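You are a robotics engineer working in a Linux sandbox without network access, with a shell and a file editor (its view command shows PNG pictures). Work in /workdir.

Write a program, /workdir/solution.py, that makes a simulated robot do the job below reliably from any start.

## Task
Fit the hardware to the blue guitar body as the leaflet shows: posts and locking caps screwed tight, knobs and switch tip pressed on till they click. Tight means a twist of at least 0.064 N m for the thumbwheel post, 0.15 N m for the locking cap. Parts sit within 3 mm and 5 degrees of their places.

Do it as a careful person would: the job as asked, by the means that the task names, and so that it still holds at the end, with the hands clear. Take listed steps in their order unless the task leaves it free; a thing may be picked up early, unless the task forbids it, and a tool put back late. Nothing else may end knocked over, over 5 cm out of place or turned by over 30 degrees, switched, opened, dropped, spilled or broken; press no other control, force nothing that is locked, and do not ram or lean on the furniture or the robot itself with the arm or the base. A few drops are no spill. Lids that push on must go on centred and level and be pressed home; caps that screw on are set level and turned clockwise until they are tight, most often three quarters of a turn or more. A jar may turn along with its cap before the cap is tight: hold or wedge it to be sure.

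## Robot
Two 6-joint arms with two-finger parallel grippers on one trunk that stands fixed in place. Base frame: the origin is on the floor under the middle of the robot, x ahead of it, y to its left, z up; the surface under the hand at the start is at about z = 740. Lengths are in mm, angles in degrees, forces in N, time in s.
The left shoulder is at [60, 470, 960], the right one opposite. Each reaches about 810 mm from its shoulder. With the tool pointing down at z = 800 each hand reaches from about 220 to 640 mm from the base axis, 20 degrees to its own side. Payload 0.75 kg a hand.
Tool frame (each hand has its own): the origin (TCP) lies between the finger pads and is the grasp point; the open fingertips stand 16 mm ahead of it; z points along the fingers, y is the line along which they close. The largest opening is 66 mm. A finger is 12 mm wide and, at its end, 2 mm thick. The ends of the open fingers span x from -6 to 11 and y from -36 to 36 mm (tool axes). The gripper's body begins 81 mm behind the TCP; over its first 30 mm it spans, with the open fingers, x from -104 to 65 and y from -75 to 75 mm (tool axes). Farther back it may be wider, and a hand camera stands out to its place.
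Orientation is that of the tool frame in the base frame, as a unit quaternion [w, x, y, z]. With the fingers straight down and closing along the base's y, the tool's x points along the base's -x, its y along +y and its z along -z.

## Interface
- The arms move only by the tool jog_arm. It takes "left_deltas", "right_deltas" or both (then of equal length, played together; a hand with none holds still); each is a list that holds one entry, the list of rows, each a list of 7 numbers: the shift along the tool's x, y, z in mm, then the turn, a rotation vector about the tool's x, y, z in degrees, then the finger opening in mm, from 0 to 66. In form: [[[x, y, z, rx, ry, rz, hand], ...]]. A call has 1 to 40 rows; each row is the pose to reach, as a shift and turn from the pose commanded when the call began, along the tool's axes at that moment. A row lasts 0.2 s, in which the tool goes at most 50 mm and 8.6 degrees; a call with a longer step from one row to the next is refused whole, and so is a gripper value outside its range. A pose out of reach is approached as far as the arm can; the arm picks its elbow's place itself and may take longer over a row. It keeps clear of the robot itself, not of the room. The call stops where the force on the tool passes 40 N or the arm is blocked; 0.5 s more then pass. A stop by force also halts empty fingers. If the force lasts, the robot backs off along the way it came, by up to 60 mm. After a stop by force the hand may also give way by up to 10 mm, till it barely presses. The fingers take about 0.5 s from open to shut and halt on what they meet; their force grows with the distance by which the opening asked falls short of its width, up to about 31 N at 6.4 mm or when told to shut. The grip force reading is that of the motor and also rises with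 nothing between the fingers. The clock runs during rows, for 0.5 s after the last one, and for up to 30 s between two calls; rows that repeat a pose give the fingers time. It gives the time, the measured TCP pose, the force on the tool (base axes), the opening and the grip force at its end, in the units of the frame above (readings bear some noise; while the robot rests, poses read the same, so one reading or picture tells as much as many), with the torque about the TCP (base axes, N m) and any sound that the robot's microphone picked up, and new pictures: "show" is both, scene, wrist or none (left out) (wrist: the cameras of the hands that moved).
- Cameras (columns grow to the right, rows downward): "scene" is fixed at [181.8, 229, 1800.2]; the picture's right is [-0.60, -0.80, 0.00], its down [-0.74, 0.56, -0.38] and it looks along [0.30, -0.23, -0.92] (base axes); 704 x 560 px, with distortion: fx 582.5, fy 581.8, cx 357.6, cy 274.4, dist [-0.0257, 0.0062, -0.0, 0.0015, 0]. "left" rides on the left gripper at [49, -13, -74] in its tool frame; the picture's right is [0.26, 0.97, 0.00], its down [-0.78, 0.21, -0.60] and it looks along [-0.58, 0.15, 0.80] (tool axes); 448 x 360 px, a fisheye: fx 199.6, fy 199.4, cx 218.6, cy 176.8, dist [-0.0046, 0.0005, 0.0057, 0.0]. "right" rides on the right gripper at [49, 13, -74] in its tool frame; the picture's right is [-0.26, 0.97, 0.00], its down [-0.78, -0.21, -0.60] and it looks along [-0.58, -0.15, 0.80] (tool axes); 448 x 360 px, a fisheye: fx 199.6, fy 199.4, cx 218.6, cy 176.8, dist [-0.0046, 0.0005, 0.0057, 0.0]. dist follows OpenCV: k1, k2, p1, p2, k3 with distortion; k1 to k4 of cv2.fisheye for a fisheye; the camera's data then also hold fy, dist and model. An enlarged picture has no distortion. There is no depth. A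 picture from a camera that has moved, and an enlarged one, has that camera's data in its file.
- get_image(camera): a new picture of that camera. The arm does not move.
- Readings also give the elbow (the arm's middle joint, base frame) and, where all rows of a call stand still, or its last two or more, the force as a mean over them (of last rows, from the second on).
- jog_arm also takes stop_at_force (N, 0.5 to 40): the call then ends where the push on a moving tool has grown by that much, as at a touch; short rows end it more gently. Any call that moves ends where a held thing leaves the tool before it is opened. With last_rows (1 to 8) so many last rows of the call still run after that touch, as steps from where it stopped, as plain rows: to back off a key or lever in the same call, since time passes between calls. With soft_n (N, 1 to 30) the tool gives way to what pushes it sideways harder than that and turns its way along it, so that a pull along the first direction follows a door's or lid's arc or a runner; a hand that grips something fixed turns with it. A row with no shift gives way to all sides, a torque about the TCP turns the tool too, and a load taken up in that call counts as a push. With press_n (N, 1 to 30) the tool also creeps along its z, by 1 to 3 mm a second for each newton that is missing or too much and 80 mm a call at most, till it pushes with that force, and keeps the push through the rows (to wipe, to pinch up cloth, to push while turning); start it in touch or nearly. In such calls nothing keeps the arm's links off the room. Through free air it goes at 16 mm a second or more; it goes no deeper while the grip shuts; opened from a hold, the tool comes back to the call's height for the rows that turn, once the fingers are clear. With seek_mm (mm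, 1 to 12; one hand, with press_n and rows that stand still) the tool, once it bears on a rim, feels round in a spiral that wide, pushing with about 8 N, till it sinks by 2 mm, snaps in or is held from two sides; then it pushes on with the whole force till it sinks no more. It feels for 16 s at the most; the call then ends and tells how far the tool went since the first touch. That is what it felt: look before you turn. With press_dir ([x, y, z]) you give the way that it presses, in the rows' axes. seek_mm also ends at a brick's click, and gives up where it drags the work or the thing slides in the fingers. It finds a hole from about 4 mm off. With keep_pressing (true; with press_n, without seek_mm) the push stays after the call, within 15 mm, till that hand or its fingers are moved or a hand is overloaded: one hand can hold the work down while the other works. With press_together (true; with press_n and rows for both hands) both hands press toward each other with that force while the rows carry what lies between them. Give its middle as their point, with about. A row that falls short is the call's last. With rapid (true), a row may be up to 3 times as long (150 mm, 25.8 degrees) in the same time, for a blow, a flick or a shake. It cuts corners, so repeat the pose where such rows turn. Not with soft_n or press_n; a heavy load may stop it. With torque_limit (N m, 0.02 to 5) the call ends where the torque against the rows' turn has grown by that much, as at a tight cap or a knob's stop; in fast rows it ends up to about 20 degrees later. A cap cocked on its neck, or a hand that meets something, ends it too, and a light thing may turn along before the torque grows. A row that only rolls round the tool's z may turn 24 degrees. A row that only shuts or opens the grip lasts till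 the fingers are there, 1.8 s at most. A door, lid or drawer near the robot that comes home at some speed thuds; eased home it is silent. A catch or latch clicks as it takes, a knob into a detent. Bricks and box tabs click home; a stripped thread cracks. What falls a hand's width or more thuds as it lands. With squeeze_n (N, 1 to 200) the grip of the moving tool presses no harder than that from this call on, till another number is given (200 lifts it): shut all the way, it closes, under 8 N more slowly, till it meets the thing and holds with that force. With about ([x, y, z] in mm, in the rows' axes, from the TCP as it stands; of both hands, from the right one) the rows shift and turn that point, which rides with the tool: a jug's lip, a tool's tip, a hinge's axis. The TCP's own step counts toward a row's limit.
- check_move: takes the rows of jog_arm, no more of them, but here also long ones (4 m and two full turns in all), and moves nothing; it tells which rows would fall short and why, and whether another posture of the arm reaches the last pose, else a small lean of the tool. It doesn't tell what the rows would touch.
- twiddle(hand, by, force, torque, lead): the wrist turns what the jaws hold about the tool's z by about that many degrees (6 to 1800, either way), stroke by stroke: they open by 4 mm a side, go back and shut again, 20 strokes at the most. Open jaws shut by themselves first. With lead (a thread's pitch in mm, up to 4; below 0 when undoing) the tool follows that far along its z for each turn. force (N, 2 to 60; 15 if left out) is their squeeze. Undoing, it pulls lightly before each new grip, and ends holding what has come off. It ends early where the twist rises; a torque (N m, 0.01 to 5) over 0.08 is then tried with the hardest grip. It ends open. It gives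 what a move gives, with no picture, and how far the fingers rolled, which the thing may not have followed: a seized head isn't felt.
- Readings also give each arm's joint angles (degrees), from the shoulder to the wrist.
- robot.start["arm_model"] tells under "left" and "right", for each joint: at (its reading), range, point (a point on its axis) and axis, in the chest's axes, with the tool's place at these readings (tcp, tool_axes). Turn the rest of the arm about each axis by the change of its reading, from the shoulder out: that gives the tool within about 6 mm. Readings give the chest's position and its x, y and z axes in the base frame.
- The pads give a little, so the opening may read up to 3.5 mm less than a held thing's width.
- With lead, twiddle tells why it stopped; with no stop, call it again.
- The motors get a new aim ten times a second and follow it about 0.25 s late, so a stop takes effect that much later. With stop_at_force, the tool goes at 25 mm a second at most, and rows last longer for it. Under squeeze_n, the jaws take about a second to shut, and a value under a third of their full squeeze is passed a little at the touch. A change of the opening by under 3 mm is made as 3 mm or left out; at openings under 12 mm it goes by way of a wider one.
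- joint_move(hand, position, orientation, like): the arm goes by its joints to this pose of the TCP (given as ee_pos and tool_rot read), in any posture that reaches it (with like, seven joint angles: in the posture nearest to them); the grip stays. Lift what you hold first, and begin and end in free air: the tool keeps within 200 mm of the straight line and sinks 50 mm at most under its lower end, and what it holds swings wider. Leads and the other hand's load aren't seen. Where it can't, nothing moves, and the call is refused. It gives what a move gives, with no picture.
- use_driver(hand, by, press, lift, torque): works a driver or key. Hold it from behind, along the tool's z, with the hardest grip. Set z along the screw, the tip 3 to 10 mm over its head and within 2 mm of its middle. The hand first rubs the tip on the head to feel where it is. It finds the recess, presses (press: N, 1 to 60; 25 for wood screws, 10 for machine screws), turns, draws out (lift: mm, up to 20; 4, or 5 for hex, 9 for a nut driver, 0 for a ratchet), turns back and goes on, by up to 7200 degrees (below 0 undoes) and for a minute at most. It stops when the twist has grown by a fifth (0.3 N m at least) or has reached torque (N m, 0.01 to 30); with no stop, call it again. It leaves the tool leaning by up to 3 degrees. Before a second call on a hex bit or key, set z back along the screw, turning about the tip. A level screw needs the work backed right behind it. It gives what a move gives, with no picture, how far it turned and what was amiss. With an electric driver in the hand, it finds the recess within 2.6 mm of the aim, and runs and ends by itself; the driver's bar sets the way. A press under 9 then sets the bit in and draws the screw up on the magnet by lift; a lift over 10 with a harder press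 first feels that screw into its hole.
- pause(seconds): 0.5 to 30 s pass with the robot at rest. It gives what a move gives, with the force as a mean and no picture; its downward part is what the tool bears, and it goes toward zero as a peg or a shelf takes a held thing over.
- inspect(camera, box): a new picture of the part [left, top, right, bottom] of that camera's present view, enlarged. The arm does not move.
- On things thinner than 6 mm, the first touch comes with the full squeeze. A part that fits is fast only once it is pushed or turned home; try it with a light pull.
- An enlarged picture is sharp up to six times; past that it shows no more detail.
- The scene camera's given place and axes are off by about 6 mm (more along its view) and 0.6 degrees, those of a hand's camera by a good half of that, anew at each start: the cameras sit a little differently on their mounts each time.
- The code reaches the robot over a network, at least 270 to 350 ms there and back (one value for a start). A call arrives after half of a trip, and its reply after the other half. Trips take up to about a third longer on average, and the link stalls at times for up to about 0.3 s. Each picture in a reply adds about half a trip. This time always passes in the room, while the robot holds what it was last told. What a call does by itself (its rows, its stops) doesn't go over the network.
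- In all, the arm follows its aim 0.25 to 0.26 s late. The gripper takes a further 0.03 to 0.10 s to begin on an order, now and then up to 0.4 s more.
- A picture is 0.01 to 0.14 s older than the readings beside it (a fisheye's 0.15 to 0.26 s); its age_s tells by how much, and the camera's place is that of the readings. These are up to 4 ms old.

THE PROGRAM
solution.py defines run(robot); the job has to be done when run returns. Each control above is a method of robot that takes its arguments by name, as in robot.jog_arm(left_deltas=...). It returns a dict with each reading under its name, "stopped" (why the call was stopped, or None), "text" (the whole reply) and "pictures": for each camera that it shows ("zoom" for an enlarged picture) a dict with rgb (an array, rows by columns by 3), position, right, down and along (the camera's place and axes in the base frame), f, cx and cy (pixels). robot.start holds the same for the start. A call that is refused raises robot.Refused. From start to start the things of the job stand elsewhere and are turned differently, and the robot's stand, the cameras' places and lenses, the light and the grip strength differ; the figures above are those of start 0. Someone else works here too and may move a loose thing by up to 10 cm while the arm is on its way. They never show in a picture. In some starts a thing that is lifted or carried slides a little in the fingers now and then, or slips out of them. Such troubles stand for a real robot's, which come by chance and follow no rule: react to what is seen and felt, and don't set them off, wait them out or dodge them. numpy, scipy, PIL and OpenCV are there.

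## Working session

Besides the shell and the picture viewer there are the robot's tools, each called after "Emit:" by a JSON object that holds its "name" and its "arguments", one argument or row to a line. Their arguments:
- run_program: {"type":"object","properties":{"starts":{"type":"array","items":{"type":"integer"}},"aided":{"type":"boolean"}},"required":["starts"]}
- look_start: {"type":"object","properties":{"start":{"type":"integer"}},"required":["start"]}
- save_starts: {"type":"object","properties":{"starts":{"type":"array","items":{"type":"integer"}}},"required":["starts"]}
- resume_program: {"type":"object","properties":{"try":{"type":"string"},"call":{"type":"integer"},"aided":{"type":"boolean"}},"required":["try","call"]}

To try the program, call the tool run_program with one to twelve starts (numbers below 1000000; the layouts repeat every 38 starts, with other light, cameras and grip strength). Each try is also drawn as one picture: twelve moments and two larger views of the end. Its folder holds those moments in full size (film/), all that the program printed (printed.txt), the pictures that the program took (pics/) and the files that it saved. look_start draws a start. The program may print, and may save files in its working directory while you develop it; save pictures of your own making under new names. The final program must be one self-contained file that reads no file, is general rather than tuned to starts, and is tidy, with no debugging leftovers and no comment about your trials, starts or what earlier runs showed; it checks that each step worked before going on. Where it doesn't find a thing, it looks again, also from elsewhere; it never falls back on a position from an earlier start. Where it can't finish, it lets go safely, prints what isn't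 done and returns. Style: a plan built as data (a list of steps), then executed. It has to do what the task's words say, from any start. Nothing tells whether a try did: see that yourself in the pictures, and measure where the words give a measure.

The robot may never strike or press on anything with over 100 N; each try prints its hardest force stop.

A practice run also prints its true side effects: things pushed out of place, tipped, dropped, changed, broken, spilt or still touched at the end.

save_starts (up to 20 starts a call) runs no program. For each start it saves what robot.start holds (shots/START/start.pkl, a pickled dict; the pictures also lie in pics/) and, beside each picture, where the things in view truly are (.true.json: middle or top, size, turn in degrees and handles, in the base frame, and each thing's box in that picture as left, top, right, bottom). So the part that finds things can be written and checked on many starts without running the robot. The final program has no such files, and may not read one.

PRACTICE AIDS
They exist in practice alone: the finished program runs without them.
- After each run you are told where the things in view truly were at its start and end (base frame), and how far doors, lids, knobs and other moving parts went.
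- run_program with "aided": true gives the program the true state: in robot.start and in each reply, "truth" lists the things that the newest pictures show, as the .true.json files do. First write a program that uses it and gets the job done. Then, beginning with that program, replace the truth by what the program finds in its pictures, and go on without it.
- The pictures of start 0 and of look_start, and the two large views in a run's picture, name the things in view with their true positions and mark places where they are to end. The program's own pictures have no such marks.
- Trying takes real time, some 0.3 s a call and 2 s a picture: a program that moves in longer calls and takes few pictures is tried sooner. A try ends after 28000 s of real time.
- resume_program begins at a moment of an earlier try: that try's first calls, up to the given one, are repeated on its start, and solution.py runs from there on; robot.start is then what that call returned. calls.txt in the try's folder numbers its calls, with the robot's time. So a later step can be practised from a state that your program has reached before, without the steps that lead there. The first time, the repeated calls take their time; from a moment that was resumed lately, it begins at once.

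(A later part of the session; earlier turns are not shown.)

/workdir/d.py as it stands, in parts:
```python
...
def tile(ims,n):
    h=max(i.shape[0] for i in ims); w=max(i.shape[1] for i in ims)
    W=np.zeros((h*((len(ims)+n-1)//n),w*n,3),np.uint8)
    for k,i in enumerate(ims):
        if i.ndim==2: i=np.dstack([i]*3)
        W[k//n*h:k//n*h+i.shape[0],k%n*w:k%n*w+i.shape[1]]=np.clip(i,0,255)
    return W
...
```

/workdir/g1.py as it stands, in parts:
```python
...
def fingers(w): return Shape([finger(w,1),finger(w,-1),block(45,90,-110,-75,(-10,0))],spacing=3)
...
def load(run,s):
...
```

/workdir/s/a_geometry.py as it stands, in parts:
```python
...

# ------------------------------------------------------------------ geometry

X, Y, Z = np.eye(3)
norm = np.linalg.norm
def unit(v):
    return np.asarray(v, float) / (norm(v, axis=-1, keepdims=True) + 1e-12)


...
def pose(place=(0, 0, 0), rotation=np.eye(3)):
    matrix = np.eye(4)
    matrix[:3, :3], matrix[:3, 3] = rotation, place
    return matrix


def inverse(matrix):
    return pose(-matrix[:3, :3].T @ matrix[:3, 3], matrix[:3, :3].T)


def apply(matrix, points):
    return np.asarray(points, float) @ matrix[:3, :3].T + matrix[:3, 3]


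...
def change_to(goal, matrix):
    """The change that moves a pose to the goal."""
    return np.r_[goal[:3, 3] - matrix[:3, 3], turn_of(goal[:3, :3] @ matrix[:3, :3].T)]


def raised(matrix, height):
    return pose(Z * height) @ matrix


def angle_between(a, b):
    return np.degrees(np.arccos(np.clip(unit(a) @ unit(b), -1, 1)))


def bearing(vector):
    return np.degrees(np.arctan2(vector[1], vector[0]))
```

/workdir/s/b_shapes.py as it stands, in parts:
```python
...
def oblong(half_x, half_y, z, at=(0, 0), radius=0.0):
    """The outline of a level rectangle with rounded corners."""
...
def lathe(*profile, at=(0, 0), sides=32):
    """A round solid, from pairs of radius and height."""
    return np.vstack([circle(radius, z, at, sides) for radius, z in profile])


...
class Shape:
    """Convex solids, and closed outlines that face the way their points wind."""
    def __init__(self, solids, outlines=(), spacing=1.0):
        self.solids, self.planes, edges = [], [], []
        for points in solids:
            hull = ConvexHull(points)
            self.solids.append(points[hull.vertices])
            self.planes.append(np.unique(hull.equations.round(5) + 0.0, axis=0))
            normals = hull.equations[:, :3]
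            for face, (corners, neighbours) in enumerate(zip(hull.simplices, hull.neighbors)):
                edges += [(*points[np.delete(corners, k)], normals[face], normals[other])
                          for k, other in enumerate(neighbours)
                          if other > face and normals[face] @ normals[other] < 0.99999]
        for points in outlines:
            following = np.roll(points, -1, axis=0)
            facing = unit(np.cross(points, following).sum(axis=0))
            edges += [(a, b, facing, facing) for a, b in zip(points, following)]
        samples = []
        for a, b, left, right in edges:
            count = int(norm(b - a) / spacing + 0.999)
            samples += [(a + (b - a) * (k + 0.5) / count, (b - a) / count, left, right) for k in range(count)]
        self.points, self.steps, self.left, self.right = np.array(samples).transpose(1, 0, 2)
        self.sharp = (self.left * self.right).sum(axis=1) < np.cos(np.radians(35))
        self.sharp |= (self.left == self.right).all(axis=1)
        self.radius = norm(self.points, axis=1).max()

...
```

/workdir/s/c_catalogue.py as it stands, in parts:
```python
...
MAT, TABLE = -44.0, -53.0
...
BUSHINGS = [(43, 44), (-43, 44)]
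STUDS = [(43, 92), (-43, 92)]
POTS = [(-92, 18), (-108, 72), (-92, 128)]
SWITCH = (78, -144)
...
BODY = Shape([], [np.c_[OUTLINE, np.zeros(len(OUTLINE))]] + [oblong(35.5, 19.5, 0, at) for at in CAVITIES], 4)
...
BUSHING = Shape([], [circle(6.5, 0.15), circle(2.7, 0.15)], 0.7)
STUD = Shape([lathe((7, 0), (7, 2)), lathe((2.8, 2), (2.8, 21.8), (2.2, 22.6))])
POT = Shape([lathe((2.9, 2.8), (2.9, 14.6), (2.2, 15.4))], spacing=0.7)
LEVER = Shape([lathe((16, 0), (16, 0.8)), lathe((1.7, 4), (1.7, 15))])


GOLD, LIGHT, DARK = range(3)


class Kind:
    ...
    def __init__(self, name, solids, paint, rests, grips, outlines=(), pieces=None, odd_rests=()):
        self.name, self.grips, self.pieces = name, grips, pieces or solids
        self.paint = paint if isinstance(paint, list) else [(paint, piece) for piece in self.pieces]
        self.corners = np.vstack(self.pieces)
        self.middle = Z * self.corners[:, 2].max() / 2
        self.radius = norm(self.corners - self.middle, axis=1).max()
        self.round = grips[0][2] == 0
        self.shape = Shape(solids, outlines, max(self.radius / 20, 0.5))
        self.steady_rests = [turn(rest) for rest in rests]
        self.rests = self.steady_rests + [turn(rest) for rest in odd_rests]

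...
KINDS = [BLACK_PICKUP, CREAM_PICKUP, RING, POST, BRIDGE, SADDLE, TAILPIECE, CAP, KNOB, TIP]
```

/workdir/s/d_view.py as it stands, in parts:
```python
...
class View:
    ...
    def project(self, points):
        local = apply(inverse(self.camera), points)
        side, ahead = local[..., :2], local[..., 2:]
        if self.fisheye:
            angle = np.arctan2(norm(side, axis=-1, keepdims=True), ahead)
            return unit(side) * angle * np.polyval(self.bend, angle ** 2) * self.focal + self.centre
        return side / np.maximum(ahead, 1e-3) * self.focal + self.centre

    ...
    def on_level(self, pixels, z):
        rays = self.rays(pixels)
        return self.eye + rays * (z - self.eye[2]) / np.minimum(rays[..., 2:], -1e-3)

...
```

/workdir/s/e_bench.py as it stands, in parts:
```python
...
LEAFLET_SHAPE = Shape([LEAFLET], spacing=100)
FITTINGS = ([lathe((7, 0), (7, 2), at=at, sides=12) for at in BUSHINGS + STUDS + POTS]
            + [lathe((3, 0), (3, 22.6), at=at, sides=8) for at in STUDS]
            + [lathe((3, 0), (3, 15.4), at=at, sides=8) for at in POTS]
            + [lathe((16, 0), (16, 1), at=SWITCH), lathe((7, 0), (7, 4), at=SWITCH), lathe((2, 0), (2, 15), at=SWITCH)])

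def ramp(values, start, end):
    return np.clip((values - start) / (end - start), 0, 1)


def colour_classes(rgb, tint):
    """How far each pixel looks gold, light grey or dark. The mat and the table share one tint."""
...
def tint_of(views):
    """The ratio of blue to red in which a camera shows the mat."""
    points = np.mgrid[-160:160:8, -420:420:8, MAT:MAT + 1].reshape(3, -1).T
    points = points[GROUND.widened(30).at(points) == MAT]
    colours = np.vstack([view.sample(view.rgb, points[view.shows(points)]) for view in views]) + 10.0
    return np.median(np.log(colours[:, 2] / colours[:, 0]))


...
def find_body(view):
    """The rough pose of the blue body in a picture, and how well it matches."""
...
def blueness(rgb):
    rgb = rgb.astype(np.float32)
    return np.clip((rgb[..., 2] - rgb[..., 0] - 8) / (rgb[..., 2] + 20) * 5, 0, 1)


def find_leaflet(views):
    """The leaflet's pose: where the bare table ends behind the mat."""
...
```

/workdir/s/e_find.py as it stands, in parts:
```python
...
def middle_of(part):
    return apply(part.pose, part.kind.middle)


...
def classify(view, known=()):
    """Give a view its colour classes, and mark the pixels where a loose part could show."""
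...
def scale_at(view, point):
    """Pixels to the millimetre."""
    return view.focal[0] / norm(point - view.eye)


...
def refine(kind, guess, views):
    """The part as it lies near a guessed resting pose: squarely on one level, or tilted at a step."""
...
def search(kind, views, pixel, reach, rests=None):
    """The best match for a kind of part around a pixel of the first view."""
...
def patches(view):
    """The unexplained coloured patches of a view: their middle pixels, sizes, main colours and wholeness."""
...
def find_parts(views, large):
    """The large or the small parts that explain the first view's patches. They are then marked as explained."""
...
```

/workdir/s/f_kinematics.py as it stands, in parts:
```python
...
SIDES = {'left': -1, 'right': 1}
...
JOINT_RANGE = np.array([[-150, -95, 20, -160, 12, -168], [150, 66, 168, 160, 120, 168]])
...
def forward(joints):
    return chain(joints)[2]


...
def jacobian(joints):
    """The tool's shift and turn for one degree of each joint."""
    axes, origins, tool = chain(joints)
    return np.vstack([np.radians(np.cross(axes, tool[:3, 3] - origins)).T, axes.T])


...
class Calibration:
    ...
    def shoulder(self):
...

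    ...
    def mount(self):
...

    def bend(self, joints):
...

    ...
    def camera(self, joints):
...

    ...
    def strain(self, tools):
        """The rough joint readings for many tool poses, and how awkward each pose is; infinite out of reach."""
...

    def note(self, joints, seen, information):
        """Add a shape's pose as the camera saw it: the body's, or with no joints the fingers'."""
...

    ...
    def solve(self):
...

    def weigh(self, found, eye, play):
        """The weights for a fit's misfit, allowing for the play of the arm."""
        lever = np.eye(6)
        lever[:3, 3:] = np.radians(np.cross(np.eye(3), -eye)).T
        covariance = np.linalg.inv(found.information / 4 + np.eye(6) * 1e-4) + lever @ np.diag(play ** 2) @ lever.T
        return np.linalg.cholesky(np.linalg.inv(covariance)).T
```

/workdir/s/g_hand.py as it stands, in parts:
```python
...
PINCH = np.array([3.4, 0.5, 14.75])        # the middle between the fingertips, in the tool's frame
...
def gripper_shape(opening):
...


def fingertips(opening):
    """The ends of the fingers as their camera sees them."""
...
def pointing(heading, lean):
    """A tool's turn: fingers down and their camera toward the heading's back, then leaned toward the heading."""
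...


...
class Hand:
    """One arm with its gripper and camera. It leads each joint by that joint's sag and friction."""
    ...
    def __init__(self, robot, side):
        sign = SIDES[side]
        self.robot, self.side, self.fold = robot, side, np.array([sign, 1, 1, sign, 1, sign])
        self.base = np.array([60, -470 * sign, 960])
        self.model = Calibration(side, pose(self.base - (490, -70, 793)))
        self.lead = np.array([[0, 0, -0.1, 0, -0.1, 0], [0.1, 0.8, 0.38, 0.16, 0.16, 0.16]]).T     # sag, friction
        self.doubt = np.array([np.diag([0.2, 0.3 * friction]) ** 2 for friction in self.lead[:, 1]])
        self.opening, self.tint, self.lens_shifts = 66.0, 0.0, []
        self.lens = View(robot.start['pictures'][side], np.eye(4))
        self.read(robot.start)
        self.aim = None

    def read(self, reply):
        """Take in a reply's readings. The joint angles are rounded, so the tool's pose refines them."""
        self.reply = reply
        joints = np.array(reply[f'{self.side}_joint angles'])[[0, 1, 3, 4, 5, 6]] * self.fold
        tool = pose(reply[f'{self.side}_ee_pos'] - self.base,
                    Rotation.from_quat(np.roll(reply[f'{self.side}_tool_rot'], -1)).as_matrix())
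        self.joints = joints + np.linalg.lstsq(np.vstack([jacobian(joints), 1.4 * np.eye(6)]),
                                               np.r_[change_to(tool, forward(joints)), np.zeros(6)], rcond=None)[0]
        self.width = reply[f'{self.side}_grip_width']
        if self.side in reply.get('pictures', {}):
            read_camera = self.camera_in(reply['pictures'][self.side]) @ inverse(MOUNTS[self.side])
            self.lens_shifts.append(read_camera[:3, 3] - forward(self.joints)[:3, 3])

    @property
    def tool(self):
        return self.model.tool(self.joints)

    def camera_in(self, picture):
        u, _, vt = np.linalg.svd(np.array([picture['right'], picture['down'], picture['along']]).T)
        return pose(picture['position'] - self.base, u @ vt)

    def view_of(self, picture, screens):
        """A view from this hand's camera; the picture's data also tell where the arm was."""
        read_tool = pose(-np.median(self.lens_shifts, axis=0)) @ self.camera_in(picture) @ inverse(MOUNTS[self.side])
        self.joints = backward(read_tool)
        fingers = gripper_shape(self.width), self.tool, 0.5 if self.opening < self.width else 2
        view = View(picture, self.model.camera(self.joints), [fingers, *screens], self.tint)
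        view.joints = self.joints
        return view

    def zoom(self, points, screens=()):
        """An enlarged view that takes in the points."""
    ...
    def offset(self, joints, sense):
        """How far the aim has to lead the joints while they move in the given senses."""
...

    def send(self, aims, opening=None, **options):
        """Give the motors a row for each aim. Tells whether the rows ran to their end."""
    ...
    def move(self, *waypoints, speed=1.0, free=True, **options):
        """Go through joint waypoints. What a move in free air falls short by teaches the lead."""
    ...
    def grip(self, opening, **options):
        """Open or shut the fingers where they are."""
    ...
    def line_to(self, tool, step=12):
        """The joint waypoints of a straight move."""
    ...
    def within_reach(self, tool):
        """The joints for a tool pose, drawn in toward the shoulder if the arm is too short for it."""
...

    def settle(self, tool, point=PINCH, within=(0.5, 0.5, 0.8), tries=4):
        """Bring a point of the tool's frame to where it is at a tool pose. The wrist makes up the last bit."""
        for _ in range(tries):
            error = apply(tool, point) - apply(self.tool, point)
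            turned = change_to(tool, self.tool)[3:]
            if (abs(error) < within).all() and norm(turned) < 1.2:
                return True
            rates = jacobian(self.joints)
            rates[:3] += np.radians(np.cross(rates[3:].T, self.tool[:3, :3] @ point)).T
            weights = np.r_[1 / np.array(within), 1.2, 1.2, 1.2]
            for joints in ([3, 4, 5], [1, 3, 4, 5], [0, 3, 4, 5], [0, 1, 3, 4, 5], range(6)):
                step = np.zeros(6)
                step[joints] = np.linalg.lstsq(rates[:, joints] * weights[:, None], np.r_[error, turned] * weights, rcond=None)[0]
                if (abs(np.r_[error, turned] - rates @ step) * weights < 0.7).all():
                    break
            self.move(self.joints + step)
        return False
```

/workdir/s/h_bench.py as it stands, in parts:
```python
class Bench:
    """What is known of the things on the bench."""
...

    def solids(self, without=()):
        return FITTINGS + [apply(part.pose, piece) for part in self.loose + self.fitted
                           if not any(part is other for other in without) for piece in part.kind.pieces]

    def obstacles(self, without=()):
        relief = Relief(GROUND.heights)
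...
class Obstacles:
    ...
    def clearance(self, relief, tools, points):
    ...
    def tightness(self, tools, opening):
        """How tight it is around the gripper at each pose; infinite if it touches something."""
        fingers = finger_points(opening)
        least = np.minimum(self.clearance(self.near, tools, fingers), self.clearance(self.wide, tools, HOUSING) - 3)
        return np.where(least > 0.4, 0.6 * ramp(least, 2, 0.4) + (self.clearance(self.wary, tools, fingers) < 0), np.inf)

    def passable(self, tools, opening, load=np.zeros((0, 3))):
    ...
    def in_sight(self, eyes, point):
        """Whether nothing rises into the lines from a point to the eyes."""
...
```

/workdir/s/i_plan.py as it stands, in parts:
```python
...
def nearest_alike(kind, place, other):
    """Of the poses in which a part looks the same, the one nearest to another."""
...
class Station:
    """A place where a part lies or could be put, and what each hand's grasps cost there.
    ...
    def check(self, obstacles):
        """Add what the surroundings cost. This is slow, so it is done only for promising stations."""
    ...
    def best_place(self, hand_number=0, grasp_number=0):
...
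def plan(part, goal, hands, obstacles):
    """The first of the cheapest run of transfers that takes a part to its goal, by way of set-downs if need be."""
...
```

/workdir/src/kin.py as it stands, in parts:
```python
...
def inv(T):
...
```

```bash
cd /workdir; python3 - <<'E'
def edit(p,*pairs):
    t=open(p).read()
    for a,b in pairs:
        assert a in t,(p,a); t=t.replace(a,b)
    open(p,'w').write(t)
edit('s/a_geometry.py',("def angle_between(",'''def spread_about(pivot, place, deviations):
    """The covariance of a pose that may shift along, and turn about, the axes of a pivot."""
    lever = np.kron(np.eye(2), pivot[:3, :3])
    lever[:3, 3:] = np.radians(np.cross(pivot[:3, :3].T, place[:3, 3] - pivot[:3, 3])).T
    return lever @ np.diag(np.square(deviations)) @ lever.T


def ball(point, radius):
    return point + radius * np.vstack([np.eye(3), -np.eye(3)])


def ramp(values, start, end):
    return np.clip((values - start) / (end - start), 0, 1)


def angle_between('''),
("# ------------------------------------------------------------------ geometry\n",'''
class Trouble(Exception):
    """A step did not work out."""


# ------------------------------------------------------------------ geometry
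'''))
edit('s/e_bench.py',('''def ramp(values, start, end):
    return np.clip((values - start) / (end - start), 0, 1)


''',''))
edit('s/f_kinematics.py',('''        lever = np.eye(6)
        lever[:3, 3:] = np.radians(np.cross(np.eye(3), -eye)).T
        covariance = np.linalg.inv(found.information / 4 + np.eye(6) * 1e-4) + lever @ np.diag(play ** 2) @ lever.T
''','''        covariance = np.linalg.inv(found.information / 4 + np.eye(6) * 1e-4) + spread_about(pose(eye), np.eye(4), play)
'''))
edit('s/b_shapes.py',("self.solids, self.planes, edges = [], [], []","self.solids, self.outlines, self.planes, edges = [], outlines, [], []"))
open('s/b_shapes.py','a').write('''

def joined(*groups, spacing=1.0):
    """One shape made of copies of others. Each group is a shape, a height and its places."""
    copies = [(shape, (*at, z)) for shape, z, places in groups for at in places]
    return Shape([solid + shift for shape, shift in copies for solid in shape.solids],
                 [outline + shift for shape, shift in copies for outline in shape.outlines], spacing)
''')
edit('s/c_catalogue.py',("LEVER = Shape([lathe((16, 0), (16, 0.8)), lathe((1.7, 4), (1.7, 15))])\n",'''LEVER = Shape([lathe((16, 0), (16, 0.8)), lathe((1.7, 4), (1.7, 15))])
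CAVITY = Shape([], [oblong(35.5, 19.5, 0)], 2)
LANDMARKS = joined((BODY, 0, [(0, 0)]), (BUSHING, 0, BUSHINGS), (STUD, 0, STUDS), (POT, 0, POTS), (LEVER, 0, [SWITCH]),
                   spacing=3)
'''),("        self.steady_rests =","        self.screen = Shape(self.pieces, spacing=100)\n        self.steady_rests ="))
edit('s/h_bench.py',("return np.where(least > 0.4, 0.6 * ramp(least, 2, 0.4) + (self.clearance(self.wary, tools, fingers) < 0), np.inf)",
"costs = 0.6 * ramp(least, 2, 0.4) + (self.clearance(self.wary, tools, fingers) < 0) + (least < 0.4) * (6 - 2 * least)\n        return np.where(least > -1.5, costs, np.inf)"),
('''    @property
    def screens(self):
        return [(LEAFLET_SHAPE, self.leaflet, 8)]
''','''    def screens(self, without=None):
        """What may hide the body's landmarks from a camera."""
        return [(part.kind.screen, part.pose, 1) for part in self.fitted if part is not without]

    def forget(self, part):
        self.loose = [other for other in self.loose if other is not part]
'''),
('''    def solids(self, without=()):
        return FITTINGS + [apply(part.pose, piece) for part in self.loose + self.fitted
                           if not any(part is other for other in without) for piece in part.kind.pieces]

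    def obstacles(self, without=()):''','''    def solids(self, without=None):
        return FITTINGS + [apply(part.pose, piece) for part in self.loose + self.fitted if part is not without
                           for piece in part.kind.pieces]

    def obstacles(self, without=None):'''))
t=open('s/g_hand.py').read()
t=t[:t.index("    def settle(")]+'''    def rates(self, point):
        """How a point of the tool's frame shifts, and the tool turns, for a degree of each joint."""
        rates = jacobian(self.joints + self.model.bend(self.joints))
        rates[:3] += np.radians(np.cross(rates[3:].T, self.tool[:3, :3] @ point)).T
        return rates

    def dip(self, point):
        """The way that a point of the tool's frame goes for each millimetre that the shoulder alone lowers it."""
        way = self.rates(point)[:3, 1]
        return way / -way[2]

    def settle(self, tool, point=PINCH, within=(0.8, 0.8, 1.5), tries=4):
        """Bring a point of the tool's frame to where it is at a tool pose, moving as few of the big joints as may be.

        within: the tolerances across the way that the shoulder lowers the point, along it, and in the heading.
        """
        across, along, heading = within
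        weights = np.diag(1 / np.array([across, across, along, 1.5, 1.5, heading]))
        weights[:2, 2] = self.dip(point)[:2] / across
        for attempt in range(tries + 1):
            error = weights @ np.r_[apply(tool, point) - apply(self.tool, point), change_to(tool, self.tool)[3:]]
            if (abs(error) < 1).all() or attempt == tries:
                return (abs(error) < 2).all()
            rates = weights @ self.rates(point)
            for joints in ([3, 4, 5], [1, 3, 4, 5], [0, 3, 4, 5], [0, 1, 3, 4, 5], list(range(6))):
                step = np.zeros(6)
                step[joints] = np.linalg.lstsq(rates[:, joints], error, rcond=None)[0]
                if (abs(error - rates @ step) < 0.7).all():
                    break
            self.move(self.joints + step)

    def sink(self, depth, point):
        """Lower a point of the tool's frame by the shoulder alone, so that no other joint slips."""
        return self.move(self.joints + Y[[0, 1, 0, 0, 0, 0]] * depth / -self.rates(point)[2, 1], free=False)

    def push(self, force, point):
        """Lean on the joints' springs so that a point of the tool's frame pushes with a force."""
        torques = np.degrees(self.rates(point)[:3].T @ force) / 1000
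        aim = self.joints + self.offset(self.joints, ramp(torques / self.STIFFNESS, -0.1, 0.1) * 2 - 1) + torques / self.STIFFNESS
        return self.send(list(np.linspace(self.aim, aim, 4)[1:]) + [aim] * 2)
'''
t=t.replace("        view.joints = self.joints\n","        view.joints, view.tool = self.joints, self.tool\n")
t=t.replace("        if self.side in reply.get('pictures', {}):","        self.width = reply[f'{self.side}_grip_width']\n        if self.side in reply.get('pictures', {}):").replace("        self.width = reply[f'{self.side}_grip_width']\n        self.width =","        self.width =")
open('s/g_hand.py','w').write(t)
E
cat > s/j_look.py <<'E'


# ------------------------------------------------------------------- looking

SIGHT = unit((-0.15, 0, 1))        # a line of sight that passes the fingers, in the tool's frame
STANCES = np.array([pointing(heading, lean) for heading in range(0, 360, 15) for lean in range(-42, 60, 10)])
CALIBRATION_POSES = [(60, 150, 0, 0), (70, 95, 80, 10), (20, 110, 150, -25), (90, 135, -75, 15), (30, 95, -140, -30),
                     (150, 110, 0, 35), (120, 185, 0, -20), (10, 85, 20, 40)]     # back, up, heading, lean
SURVEY_POINTS = [(x, y, MAT) for y in (335, -345) for x in (-115, 25, 165)]
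BODY_POINTS = [(0, 110, 0), (0, -100, 0), (-150, 0, MAT), (170, 0, MAT)]
NO_LOAD = np.zeros((0, 3))


class Lookout:
    """Moves the hands about the bench and looks at it."""

    def __init__(self, robot):
        self.bench, self.hands = Bench(), [Hand(robot, side) for side in SIDES]
        self.bench.platform = 190 + self.hands[0].model.shoulder[0, 3] - 60
        self.out, self.looks = list(self.hands), []

    def park(self, hand):
        self.out.remove(hand)
        self.carry(hand, hand.model.shoulder @ Hand.HOME)

    def travel(self, hand, tool, load=NO_LOAD, **options):
        """Take a hand to a pose. The other hand withdraws first."""
        for other in [other for other in self.out if other is not hand]:
            self.park(other)
        self.out = [hand]
        return self.carry(hand, tool, load, **options)

    def carry(self, hand, tool, load=NO_LOAD, **options):
        """Move on the lowest level at which the gripper and its load pass over everything."""
        obstacles, start, goal = self.bench.obstacles(), hand.tool, hand.within_reach(tool)
        opening = max(hand.width, options.get('opening', 0))
        for level in np.r_[-100, np.arange(-20, 260, 20)]:
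            ends = [hand.within_reach(raised(end, max(level - end[2, 3], 0))) for end in (start, tool)]
            between = np.linspace(*ends, int(abs(ends[1] - ends[0]).max() / 1.5) + 2) + hand.model.bend(goal)
            tools = hand.model.shoulder @ np.array([forward(joints) for joints in between])
            away = np.min([norm(tools[:, :2, 3] - end[:2, 3], axis=1) + 60 * norm(tools[:, :3, :2] - end[:3, :2], axis=(1, 2))
                           for end in (start, tool)], axis=0) > 6
            if obstacles.passable(tools[away], opening, load).all():
                break
        return hand.move(*[joints for joints, end in zip(ends, (start, tool)) if level > end[2, 3]], goal, **options)

    def prepare(self):
        """Calibrate both hands, find the leaflet and take stock of the parts."""
        left, right = self.hands
        views = self.calibrate(right)
        left.model.errors[left.model.SHIFT] = right.model.errors[right.model.SHIFT]
        views += self.calibrate(left)
        self.bench.platform = 130 + left.model.shoulder[0, 3]
        leaflet, score = find_leaflet(views)
        if score > 0.6:
            self.bench.leaflet, self.bench.leaflet_width = leaflet, 1
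        for point in SURVEY_POINTS:
            self.survey(np.array(point, float))

    def calibrate(self, hand):
        """Learn where the hand truly is from pictures of the body and of its own fingers."""
        model, views = hand.model, []
        for back, height, heading, lean in CALIBRATION_POSES:
            outward = unit(-model.shoulder[:3, 3] * [1, 1, 0])
            tool = pose(Z * height - outward * back, pointing(bearing(outward) - heading * SIDES[hand.side], lean))
            joints = hand.within_reach(tool)
            if (joints < JOINT_RANGE[0]).any() or (joints > JOINT_RANGE[1]).any():
                continue
            self.travel(hand, tool, show='wrist', opening=66)
            view, place = hand.view_of(hand.reply['pictures'][hand.side], []), np.eye(4)
            if len(views) < 3:
                view.use(blueness(view.rgb) * 100)
                place = fit([view], BODY, find_body(view)[0], [30, 30, 10, 5, 5, 5], 30).pose
                view.use(view.rgb)
            found = fit([view], BODY, place, [30, 30, 10, 5, 5, 5], 8)
            if found.score > 0.45 and found.seen > 25:
                model.note(view.joints, inverse(view.camera) @ found.pose, model.weigh(found, view.eye, model.PLAY))
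                model.solve()
                views.append(view)
        if len(views) < 5:
            raise Trouble(f'the {hand.side} camera does not find the guitar body')
        self.find_fingers(hand)
        for view in views:
            view.camera, view.screens = model.camera(view.joints), [(gripper_shape(66), model.tool(view.joints), 3)]
        hand.tint = tint_of(views)
        for view in views:
            view.tint = hand.tint
        return views

    def find_fingers(self, hand):
        hand.grip(24)
        view = hand.zoom(apply(hand.tool, ball(PINCH - 8 * Z, 24)))
        view.camera, view.screens = hand.model.mount, []
        spread = np.diag([0.1, 0.1, 0.6, 0.15, 0.15, 0.4]) ** 2
        spread[:3, :3] += hand.model.covariance[hand.model.MOUNT, hand.model.MOUNT][:3, :3]
        found = fit([view], fingertips(hand.width), np.eye(4), 4 * spread, 20)
        if found.score > 0.4:
            play = np.r_[0.1, 0.1, 0.6, 0.3, 0.3, 0.5]
            hand.model.note(None, inverse(view.camera) @ found.pose, hand.model.weigh(found, view.eye, play))
            hand.model.solve()

    def look_at(self, point, distance, slant):
        """Bring a hand to where it sees a point, from another direction than in earlier looks."""
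        obstacles, choices, sights = self.bench.obstacles(), [], STANCES @ SIGHT
        stale = sum(4 * ramp(norm(sights - sight, axis=1), 0.7, 0.2) for at, sight in self.looks if norm(at - point) < 60)
        for hand, further in itertools.product(self.hands, (1, 1.3, 1.7)):
            tools, eyes = np.tile(np.eye(4), (len(STANCES), 1, 1)), point - distance * further * sights
            tools[:, :3, :3], tools[:, :3, 3] = STANCES, eyes - STANCES @ hand.model.mount[:3, 3]
            joints, costs = hand.model.strain(tools)
            costs += (abs(np.degrees(np.arccos(-sights[:, 2])) - slant) / 20 + 4 * (further - 1) + 2 * (hand not in self.out)
                      + np.nan_to_num(abs(joints - hand.joints)).max(axis=1) / 60 + 5 * ~obstacles.in_sight(eyes, point))
            costs = np.where(obstacles.passable(tools, 66), costs + stale, np.inf)
            choices.append((costs.min(), len(choices), hand, tools[costs.argmin()]))
        cost, _, hand, tool = min(choices)
        if np.isinf(cost):
            raise Trouble('no camera can get near')
        self.travel(hand, tool, opening=66)
        self.looks.append((point, tool[:3, :3] @ SIGHT))
        return hand

    def picture(self, hand, point, radius):
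        """A classified view of a point's surroundings from where the hand is."""
        view = hand.zoom(ball(point, radius), [(LEAFLET_SHAPE, self.bench.leaflet, 8)])
        classify(view, self.bench.solids())
        return view

    def survey(self, point):
        """Look over the surroundings of a point, and take note of the parts that were not known."""
        hand = self.look_at(point, 250, 22)
        wide, tried = self.picture(hand, point, 135), []
        self.bench.loose += find_parts([wide], large=True)
        while spots := [spot for pixel, size, _, whole in patches(wide) for spot in [wide.on_level(pixel, MAT + 5)]
                        if (whole or size < 30) and size < 60 and all(norm(spot - other) > 15 for other in tried)
                        and angle_between(wide.eye - spot, Z) < 50]:
            tried.append(spots[0])
            self.bench.loose += find_parts([self.picture(hand, spots[0], 40), wide], large=False)

    def look_again(self, hand, part):
        """Bring what is known of a loose part up to date. Gives it as it lies now, if it is there, and the view."""
        self.bench.forget(part)
        view = self.picture(hand, middle_of(part), part.kind.radius + 18)
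        matches = [search(kind, [view], view.project(middle_of(part)), 10) for kind in KINDS
                   if kind is part.kind or (kind.paint[0][0] == part.kind.paint[0][0] and 0.5 < kind.radius / part.kind.radius < 2)]
        best = max(matches + [refine(part.kind, part.pose, [view])], key=lambda found: found.score)
        if best.score < 0.4:
            return None, view
        self.bench.loose.append(best)
        return (best if best.kind is part.kind else None), view

    def loose_parts(self, kind, near=None):
        """The loose parts of a kind. If none is known, look for one: first near a point, then everywhere."""
        points = [] if near is None else [near] * 2
        for point in points + (SURVEY_POINTS + BODY_POINTS) * 2:
            if parts := [part for part in self.bench.loose if part.kind is kind]:
                return parts
            self.survey(np.array(point, float))
        raise Trouble(f'no {kind.name} is to be seen')
E
cat > s/k_work.py <<'E'


# ------------------------------------------------------------------- fitting

class Fitter(Lookout):
    """Takes parts from the bench to their places."""

    def __init__(self, robot):
        super().__init__(robot)
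        self.last_seen = None

    def carry_out(self, step):
        for _ in range(ATTEMPTS):
            parts = self.loose_parts(step.kind, self.last_seen)
            part = min(parts, key=lambda part: norm(middle_of(part) - step.place[:3, 3]))
            self.last_seen = middle_of(part)
            try:
                transfer = plan(part, step.place, self.hands, self.bench.obstacles(part))
                held = self.pick(part, transfer)
                if transfer.final and self.put_on(transfer.hand, held, step):
                    return
                self.set_down(transfer.hand, step.kind, held, transfer.target)
            except Trouble as trouble:
                print(f'{step.name}: {trouble}')
        raise Trouble('it did not work out')

    def pick(self, part, transfer):
        """Take a part up. Gives its pose in the tool's frame."""
        hand, kind, tool = transfer.hand, part.kind, transfer.source @ transfer.grasp
        away = unit(Z - tool[2, 1] * tool[:3, 1])
        self.travel(hand, pose(away * 28) @ tool, opening=max(transfer.opening, 36))
        found, view = self.look_again(hand, part)
        if found is None:
            raise Trouble('it is not where it was')
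        place = nearest_alike(kind, found.pose, part.pose)
        if angle_between(place[:3, 2], part.pose[:3, 2]) > 8 or norm(change_to(place, part.pose)[3:]) > 10:
            raise Trouble('it lies otherwise than it seemed')
        place = fit([view], kind.shape, place, [2, 2, 1, 0.5, 0.5, 3], 5).pose
        tool = place @ inverse(part.pose) @ tool
        hand.move(*hand.line_to(pose(away * 14) @ tool), opening=transfer.opening)
        hand.move(*hand.line_to(tool), speed=0.4)
        hand.settle(tool)
        hand.grip(0, squeeze_n=SQUEEZE)
        self.bench.forget(found)
        held = pose((apply(inverse(hand.tool), apply(tool, PINCH)) - PINCH) * [1, 0, 1]) @ inverse(transfer.grasp)
        missed = abs(hand.width - transfer.width + 1) > 4
        if missed:
            hand.grip(transfer.opening)
        if not hand.move(*hand.line_to(raised(hand.tool, 25)), speed=0.6) or missed:
            raise Trouble('the fingers did not get hold of it')
        return self.measure(hand, kind, held, [1.5, 0.2, 1, 2, 4, 2])

    def measure(self, hand, kind, held, deviations):
        """Where a part sits in the fingers, from a picture."""
        view = hand.zoom(ball(apply(hand.tool @ held, kind.middle), kind.radius + 6))
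        place = view.tool @ held
        found = fit([view], kind.shape, place, spread_about(view.tool @ pose(PINCH), place, deviations),
                    2.5 * scale_at(view, place[:3, 3]))
        return inverse(view.tool) @ found.pose

    def load_of(self, kind, held):
        return apply(held, kind.shape.points[::12])

    def facing(self, hand, kind, held, place):
        """Of the poses in which a held part lies as in this one, the easiest for the hand; None if there is none."""
        grasp = Grasps(inverse(held)[None], np.array([hand.width + 1]), np.zeros(1))
        station = Station(kind, place, [hand], grasp, watched=True).check(self.bench.obstacles())
        return station.best_place() if np.isfinite(station.costs.min()) else None

    def set_down(self, hand, kind, held, place):
        tool = place @ inverse(held)
        if not self.travel(hand, raised(tool, 14), self.load_of(kind, held)):
            raise Trouble('it slipped out')
        hand.move(*hand.line_to(raised(tool, 2)), speed=0.4)
        hand.sink(hand.tool[2, 3] - tool[2, 3] + 2.5, held[:3, 3])
        place = hand.tool @ held
        self.let_go(hand)
        self.look_again(hand, Found(kind, place, 1, True))

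    def let_go(self, hand, height=28):
        hand.grip(hand.width + 1 + 2 * GAP)
        tool = hand.tool
        hand.move(*hand.line_to(pose(unit(Z - tool[2, 1] * tool[:3, 1]) * height) @ tool), speed=0.6)

    def sight_place(self, hand, step, screens):
        """The step's place as the hand's camera sees it, which makes up for what is left of the arm's errors."""
        mate = self.bench.fitted[step.mate] if isinstance(step.mate, int) else None
        shape, start = (mate.kind.shape, mate.pose) if mate else step.mate
        view = hand.zoom(ball(step.place[:3, 3] * [1, 1, 0], 75), screens + self.bench.screens())
        body = fit([view], LANDMARKS, np.eye(4), spread_about(pose(view.eye), np.eye(4), [1, 1, 1, 0.2, 0.2, 0.2]), 7).pose
        view = hand.zoom(ball(start[:3, 3] + 8 * Z, shape.radius + 8), screens + self.bench.screens(mate))
        found = fit([view], shape, body @ start, [0.5, 0.5, 0.15, 0.1, 0.1, 0.5], 1.2 * scale_at(view, start[:3, 3]))
        return found.pose @ inverse(pose(start[:3, 3] * Z + np.r_[step.mate_at, 0]) if mate else start)

    def put_on(self, hand, held, step):
        kind, place = step.kind, self.facing(hand, step.kind, held, step.place)
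        if place is None:
            return False
        if not self.travel(hand, raised(place, step.depth + 14) @ inverse(held), self.load_of(kind, held)):
            raise Trouble('it slipped out')
        held = self.measure(hand, kind, held, [1, 0.1, 0.5, 0.5, 2, 0.5])
        place = self.sight_place(hand, step, [(kind.screen, hand.tool @ held, 1)]) @ place
        self.insert(hand, held, step, place)
        return True
E
python3 -c "
from d import *; print(LANDMARKS.points.shape)"; python3 - <<'E'
import pickle
log=pickle.load(open('/workdir/runs/007_start0/log.pkl','rb')); r=log[3][2]; print({k:(v if k!='pictures' else 0) for k,v in r.items() if k not in('truth',)})
E
```

```text
(2830, 3)
{'stopped': None, 'text': "time: 5.5\nleft_ee_pos: [470.4, 118.7, 875.2]\nleft_tool_rot: [0.131, -0.002, 0.991, -0.007]\nleft_ft_force: [-0.6, 0.8, 0.0]\nleft_mean force: [0.01, -0.01, 0.84]\nleft_ft_torque: [-0.03, 0.0, 0.03]\nleft_grip_width: 66.0\nleft_finger_force: 0.0\nleft_joint angles: [44.2, 34.6, 0.0, 75.8, -11.5, 58.8, 49.5]\nleft_elbow: [217.0, 316.9, 1173.0]\nright_ee_pos: [500.6, -467.9, 862.8]\nright_tool_rot: [0.002, 0.002, 1.0, 0.007]\nright_ft_force: [-1.0, -0.3, 0.9]\nright_mean force: [-0.66, -0.05, 0.79]\nright_ft_torque: [-0.05, -0.06, 0.03]\nright_grip_width: 66.0\nright_finger_force: 0.1\nright_joint angles: [-0.1, 24.3, 0.0, 94.9, 0.9, 60.6, -0.3]\nright_elbow: [238.1, -470.1, 1209.0]\nleft joints allow a turn about the tool's z of: [220.0, -120.0]\nright joints allow a turn about the tool's z of: [170.0, -170.0]\nchest position: [0.0, -0.1, 960.1]\nchest axes: [[1.0, 0.0, 0.0], [0.0, 1.0, 0.0], [0.0, 0.0, 1.0]]", 'time': 5.5, 'left_ee_pos': [470.4, 118.7, 875.2], 'left_tool_rot': [0.131, -0.002, 0.991, -0.007], 'left_ft_force': [-0.6, 0.8, 0.0], 'left_mean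 force': [0.01, -0.01, 0.84], 'left_ft_torque': [-0.03, 0.0, 0.03], 'left_grip_width': 66.0, 'left_finger_force': 0.0, 'left_joint angles': [44.2, 34.6, 0.0, 75.8, -11.5, 58.8, 49.5], 'left_elbow': [217.0, 316.9, 1173.0], 'right_ee_pos': [500.6, -467.9, 862.8], 'right_tool_rot': [0.002, 0.002, 1.0, 0.007], 'right_ft_force': [-1.0, -0.3, 0.9], 'right_mean force': [-0.66, -0.05, 0.79], 'right_ft_torque': [-0.05, -0.06, 0.03], 'right_grip_width': 66.0, 'right_finger_force': 0.1, 'right_joint angles': [-0.1, 24.3, 0.0, 94.9, 0.9, 60.6, -0.3], 'right_elbow': [238.1, -470.1, 1209.0], "left joints allow a turn about the tool's z of": [220.0, -120.0], "right joints allow a turn about the tool's z of": [170.0, -170.0], 'chest position': [0.0, -0.1, 960.1], 'chest axes': [[1.0, 0.0, 0.0], [0.0, 1.0, 0.0], [0.0, 0.0, 1.0]], 'pictures': 0}
```

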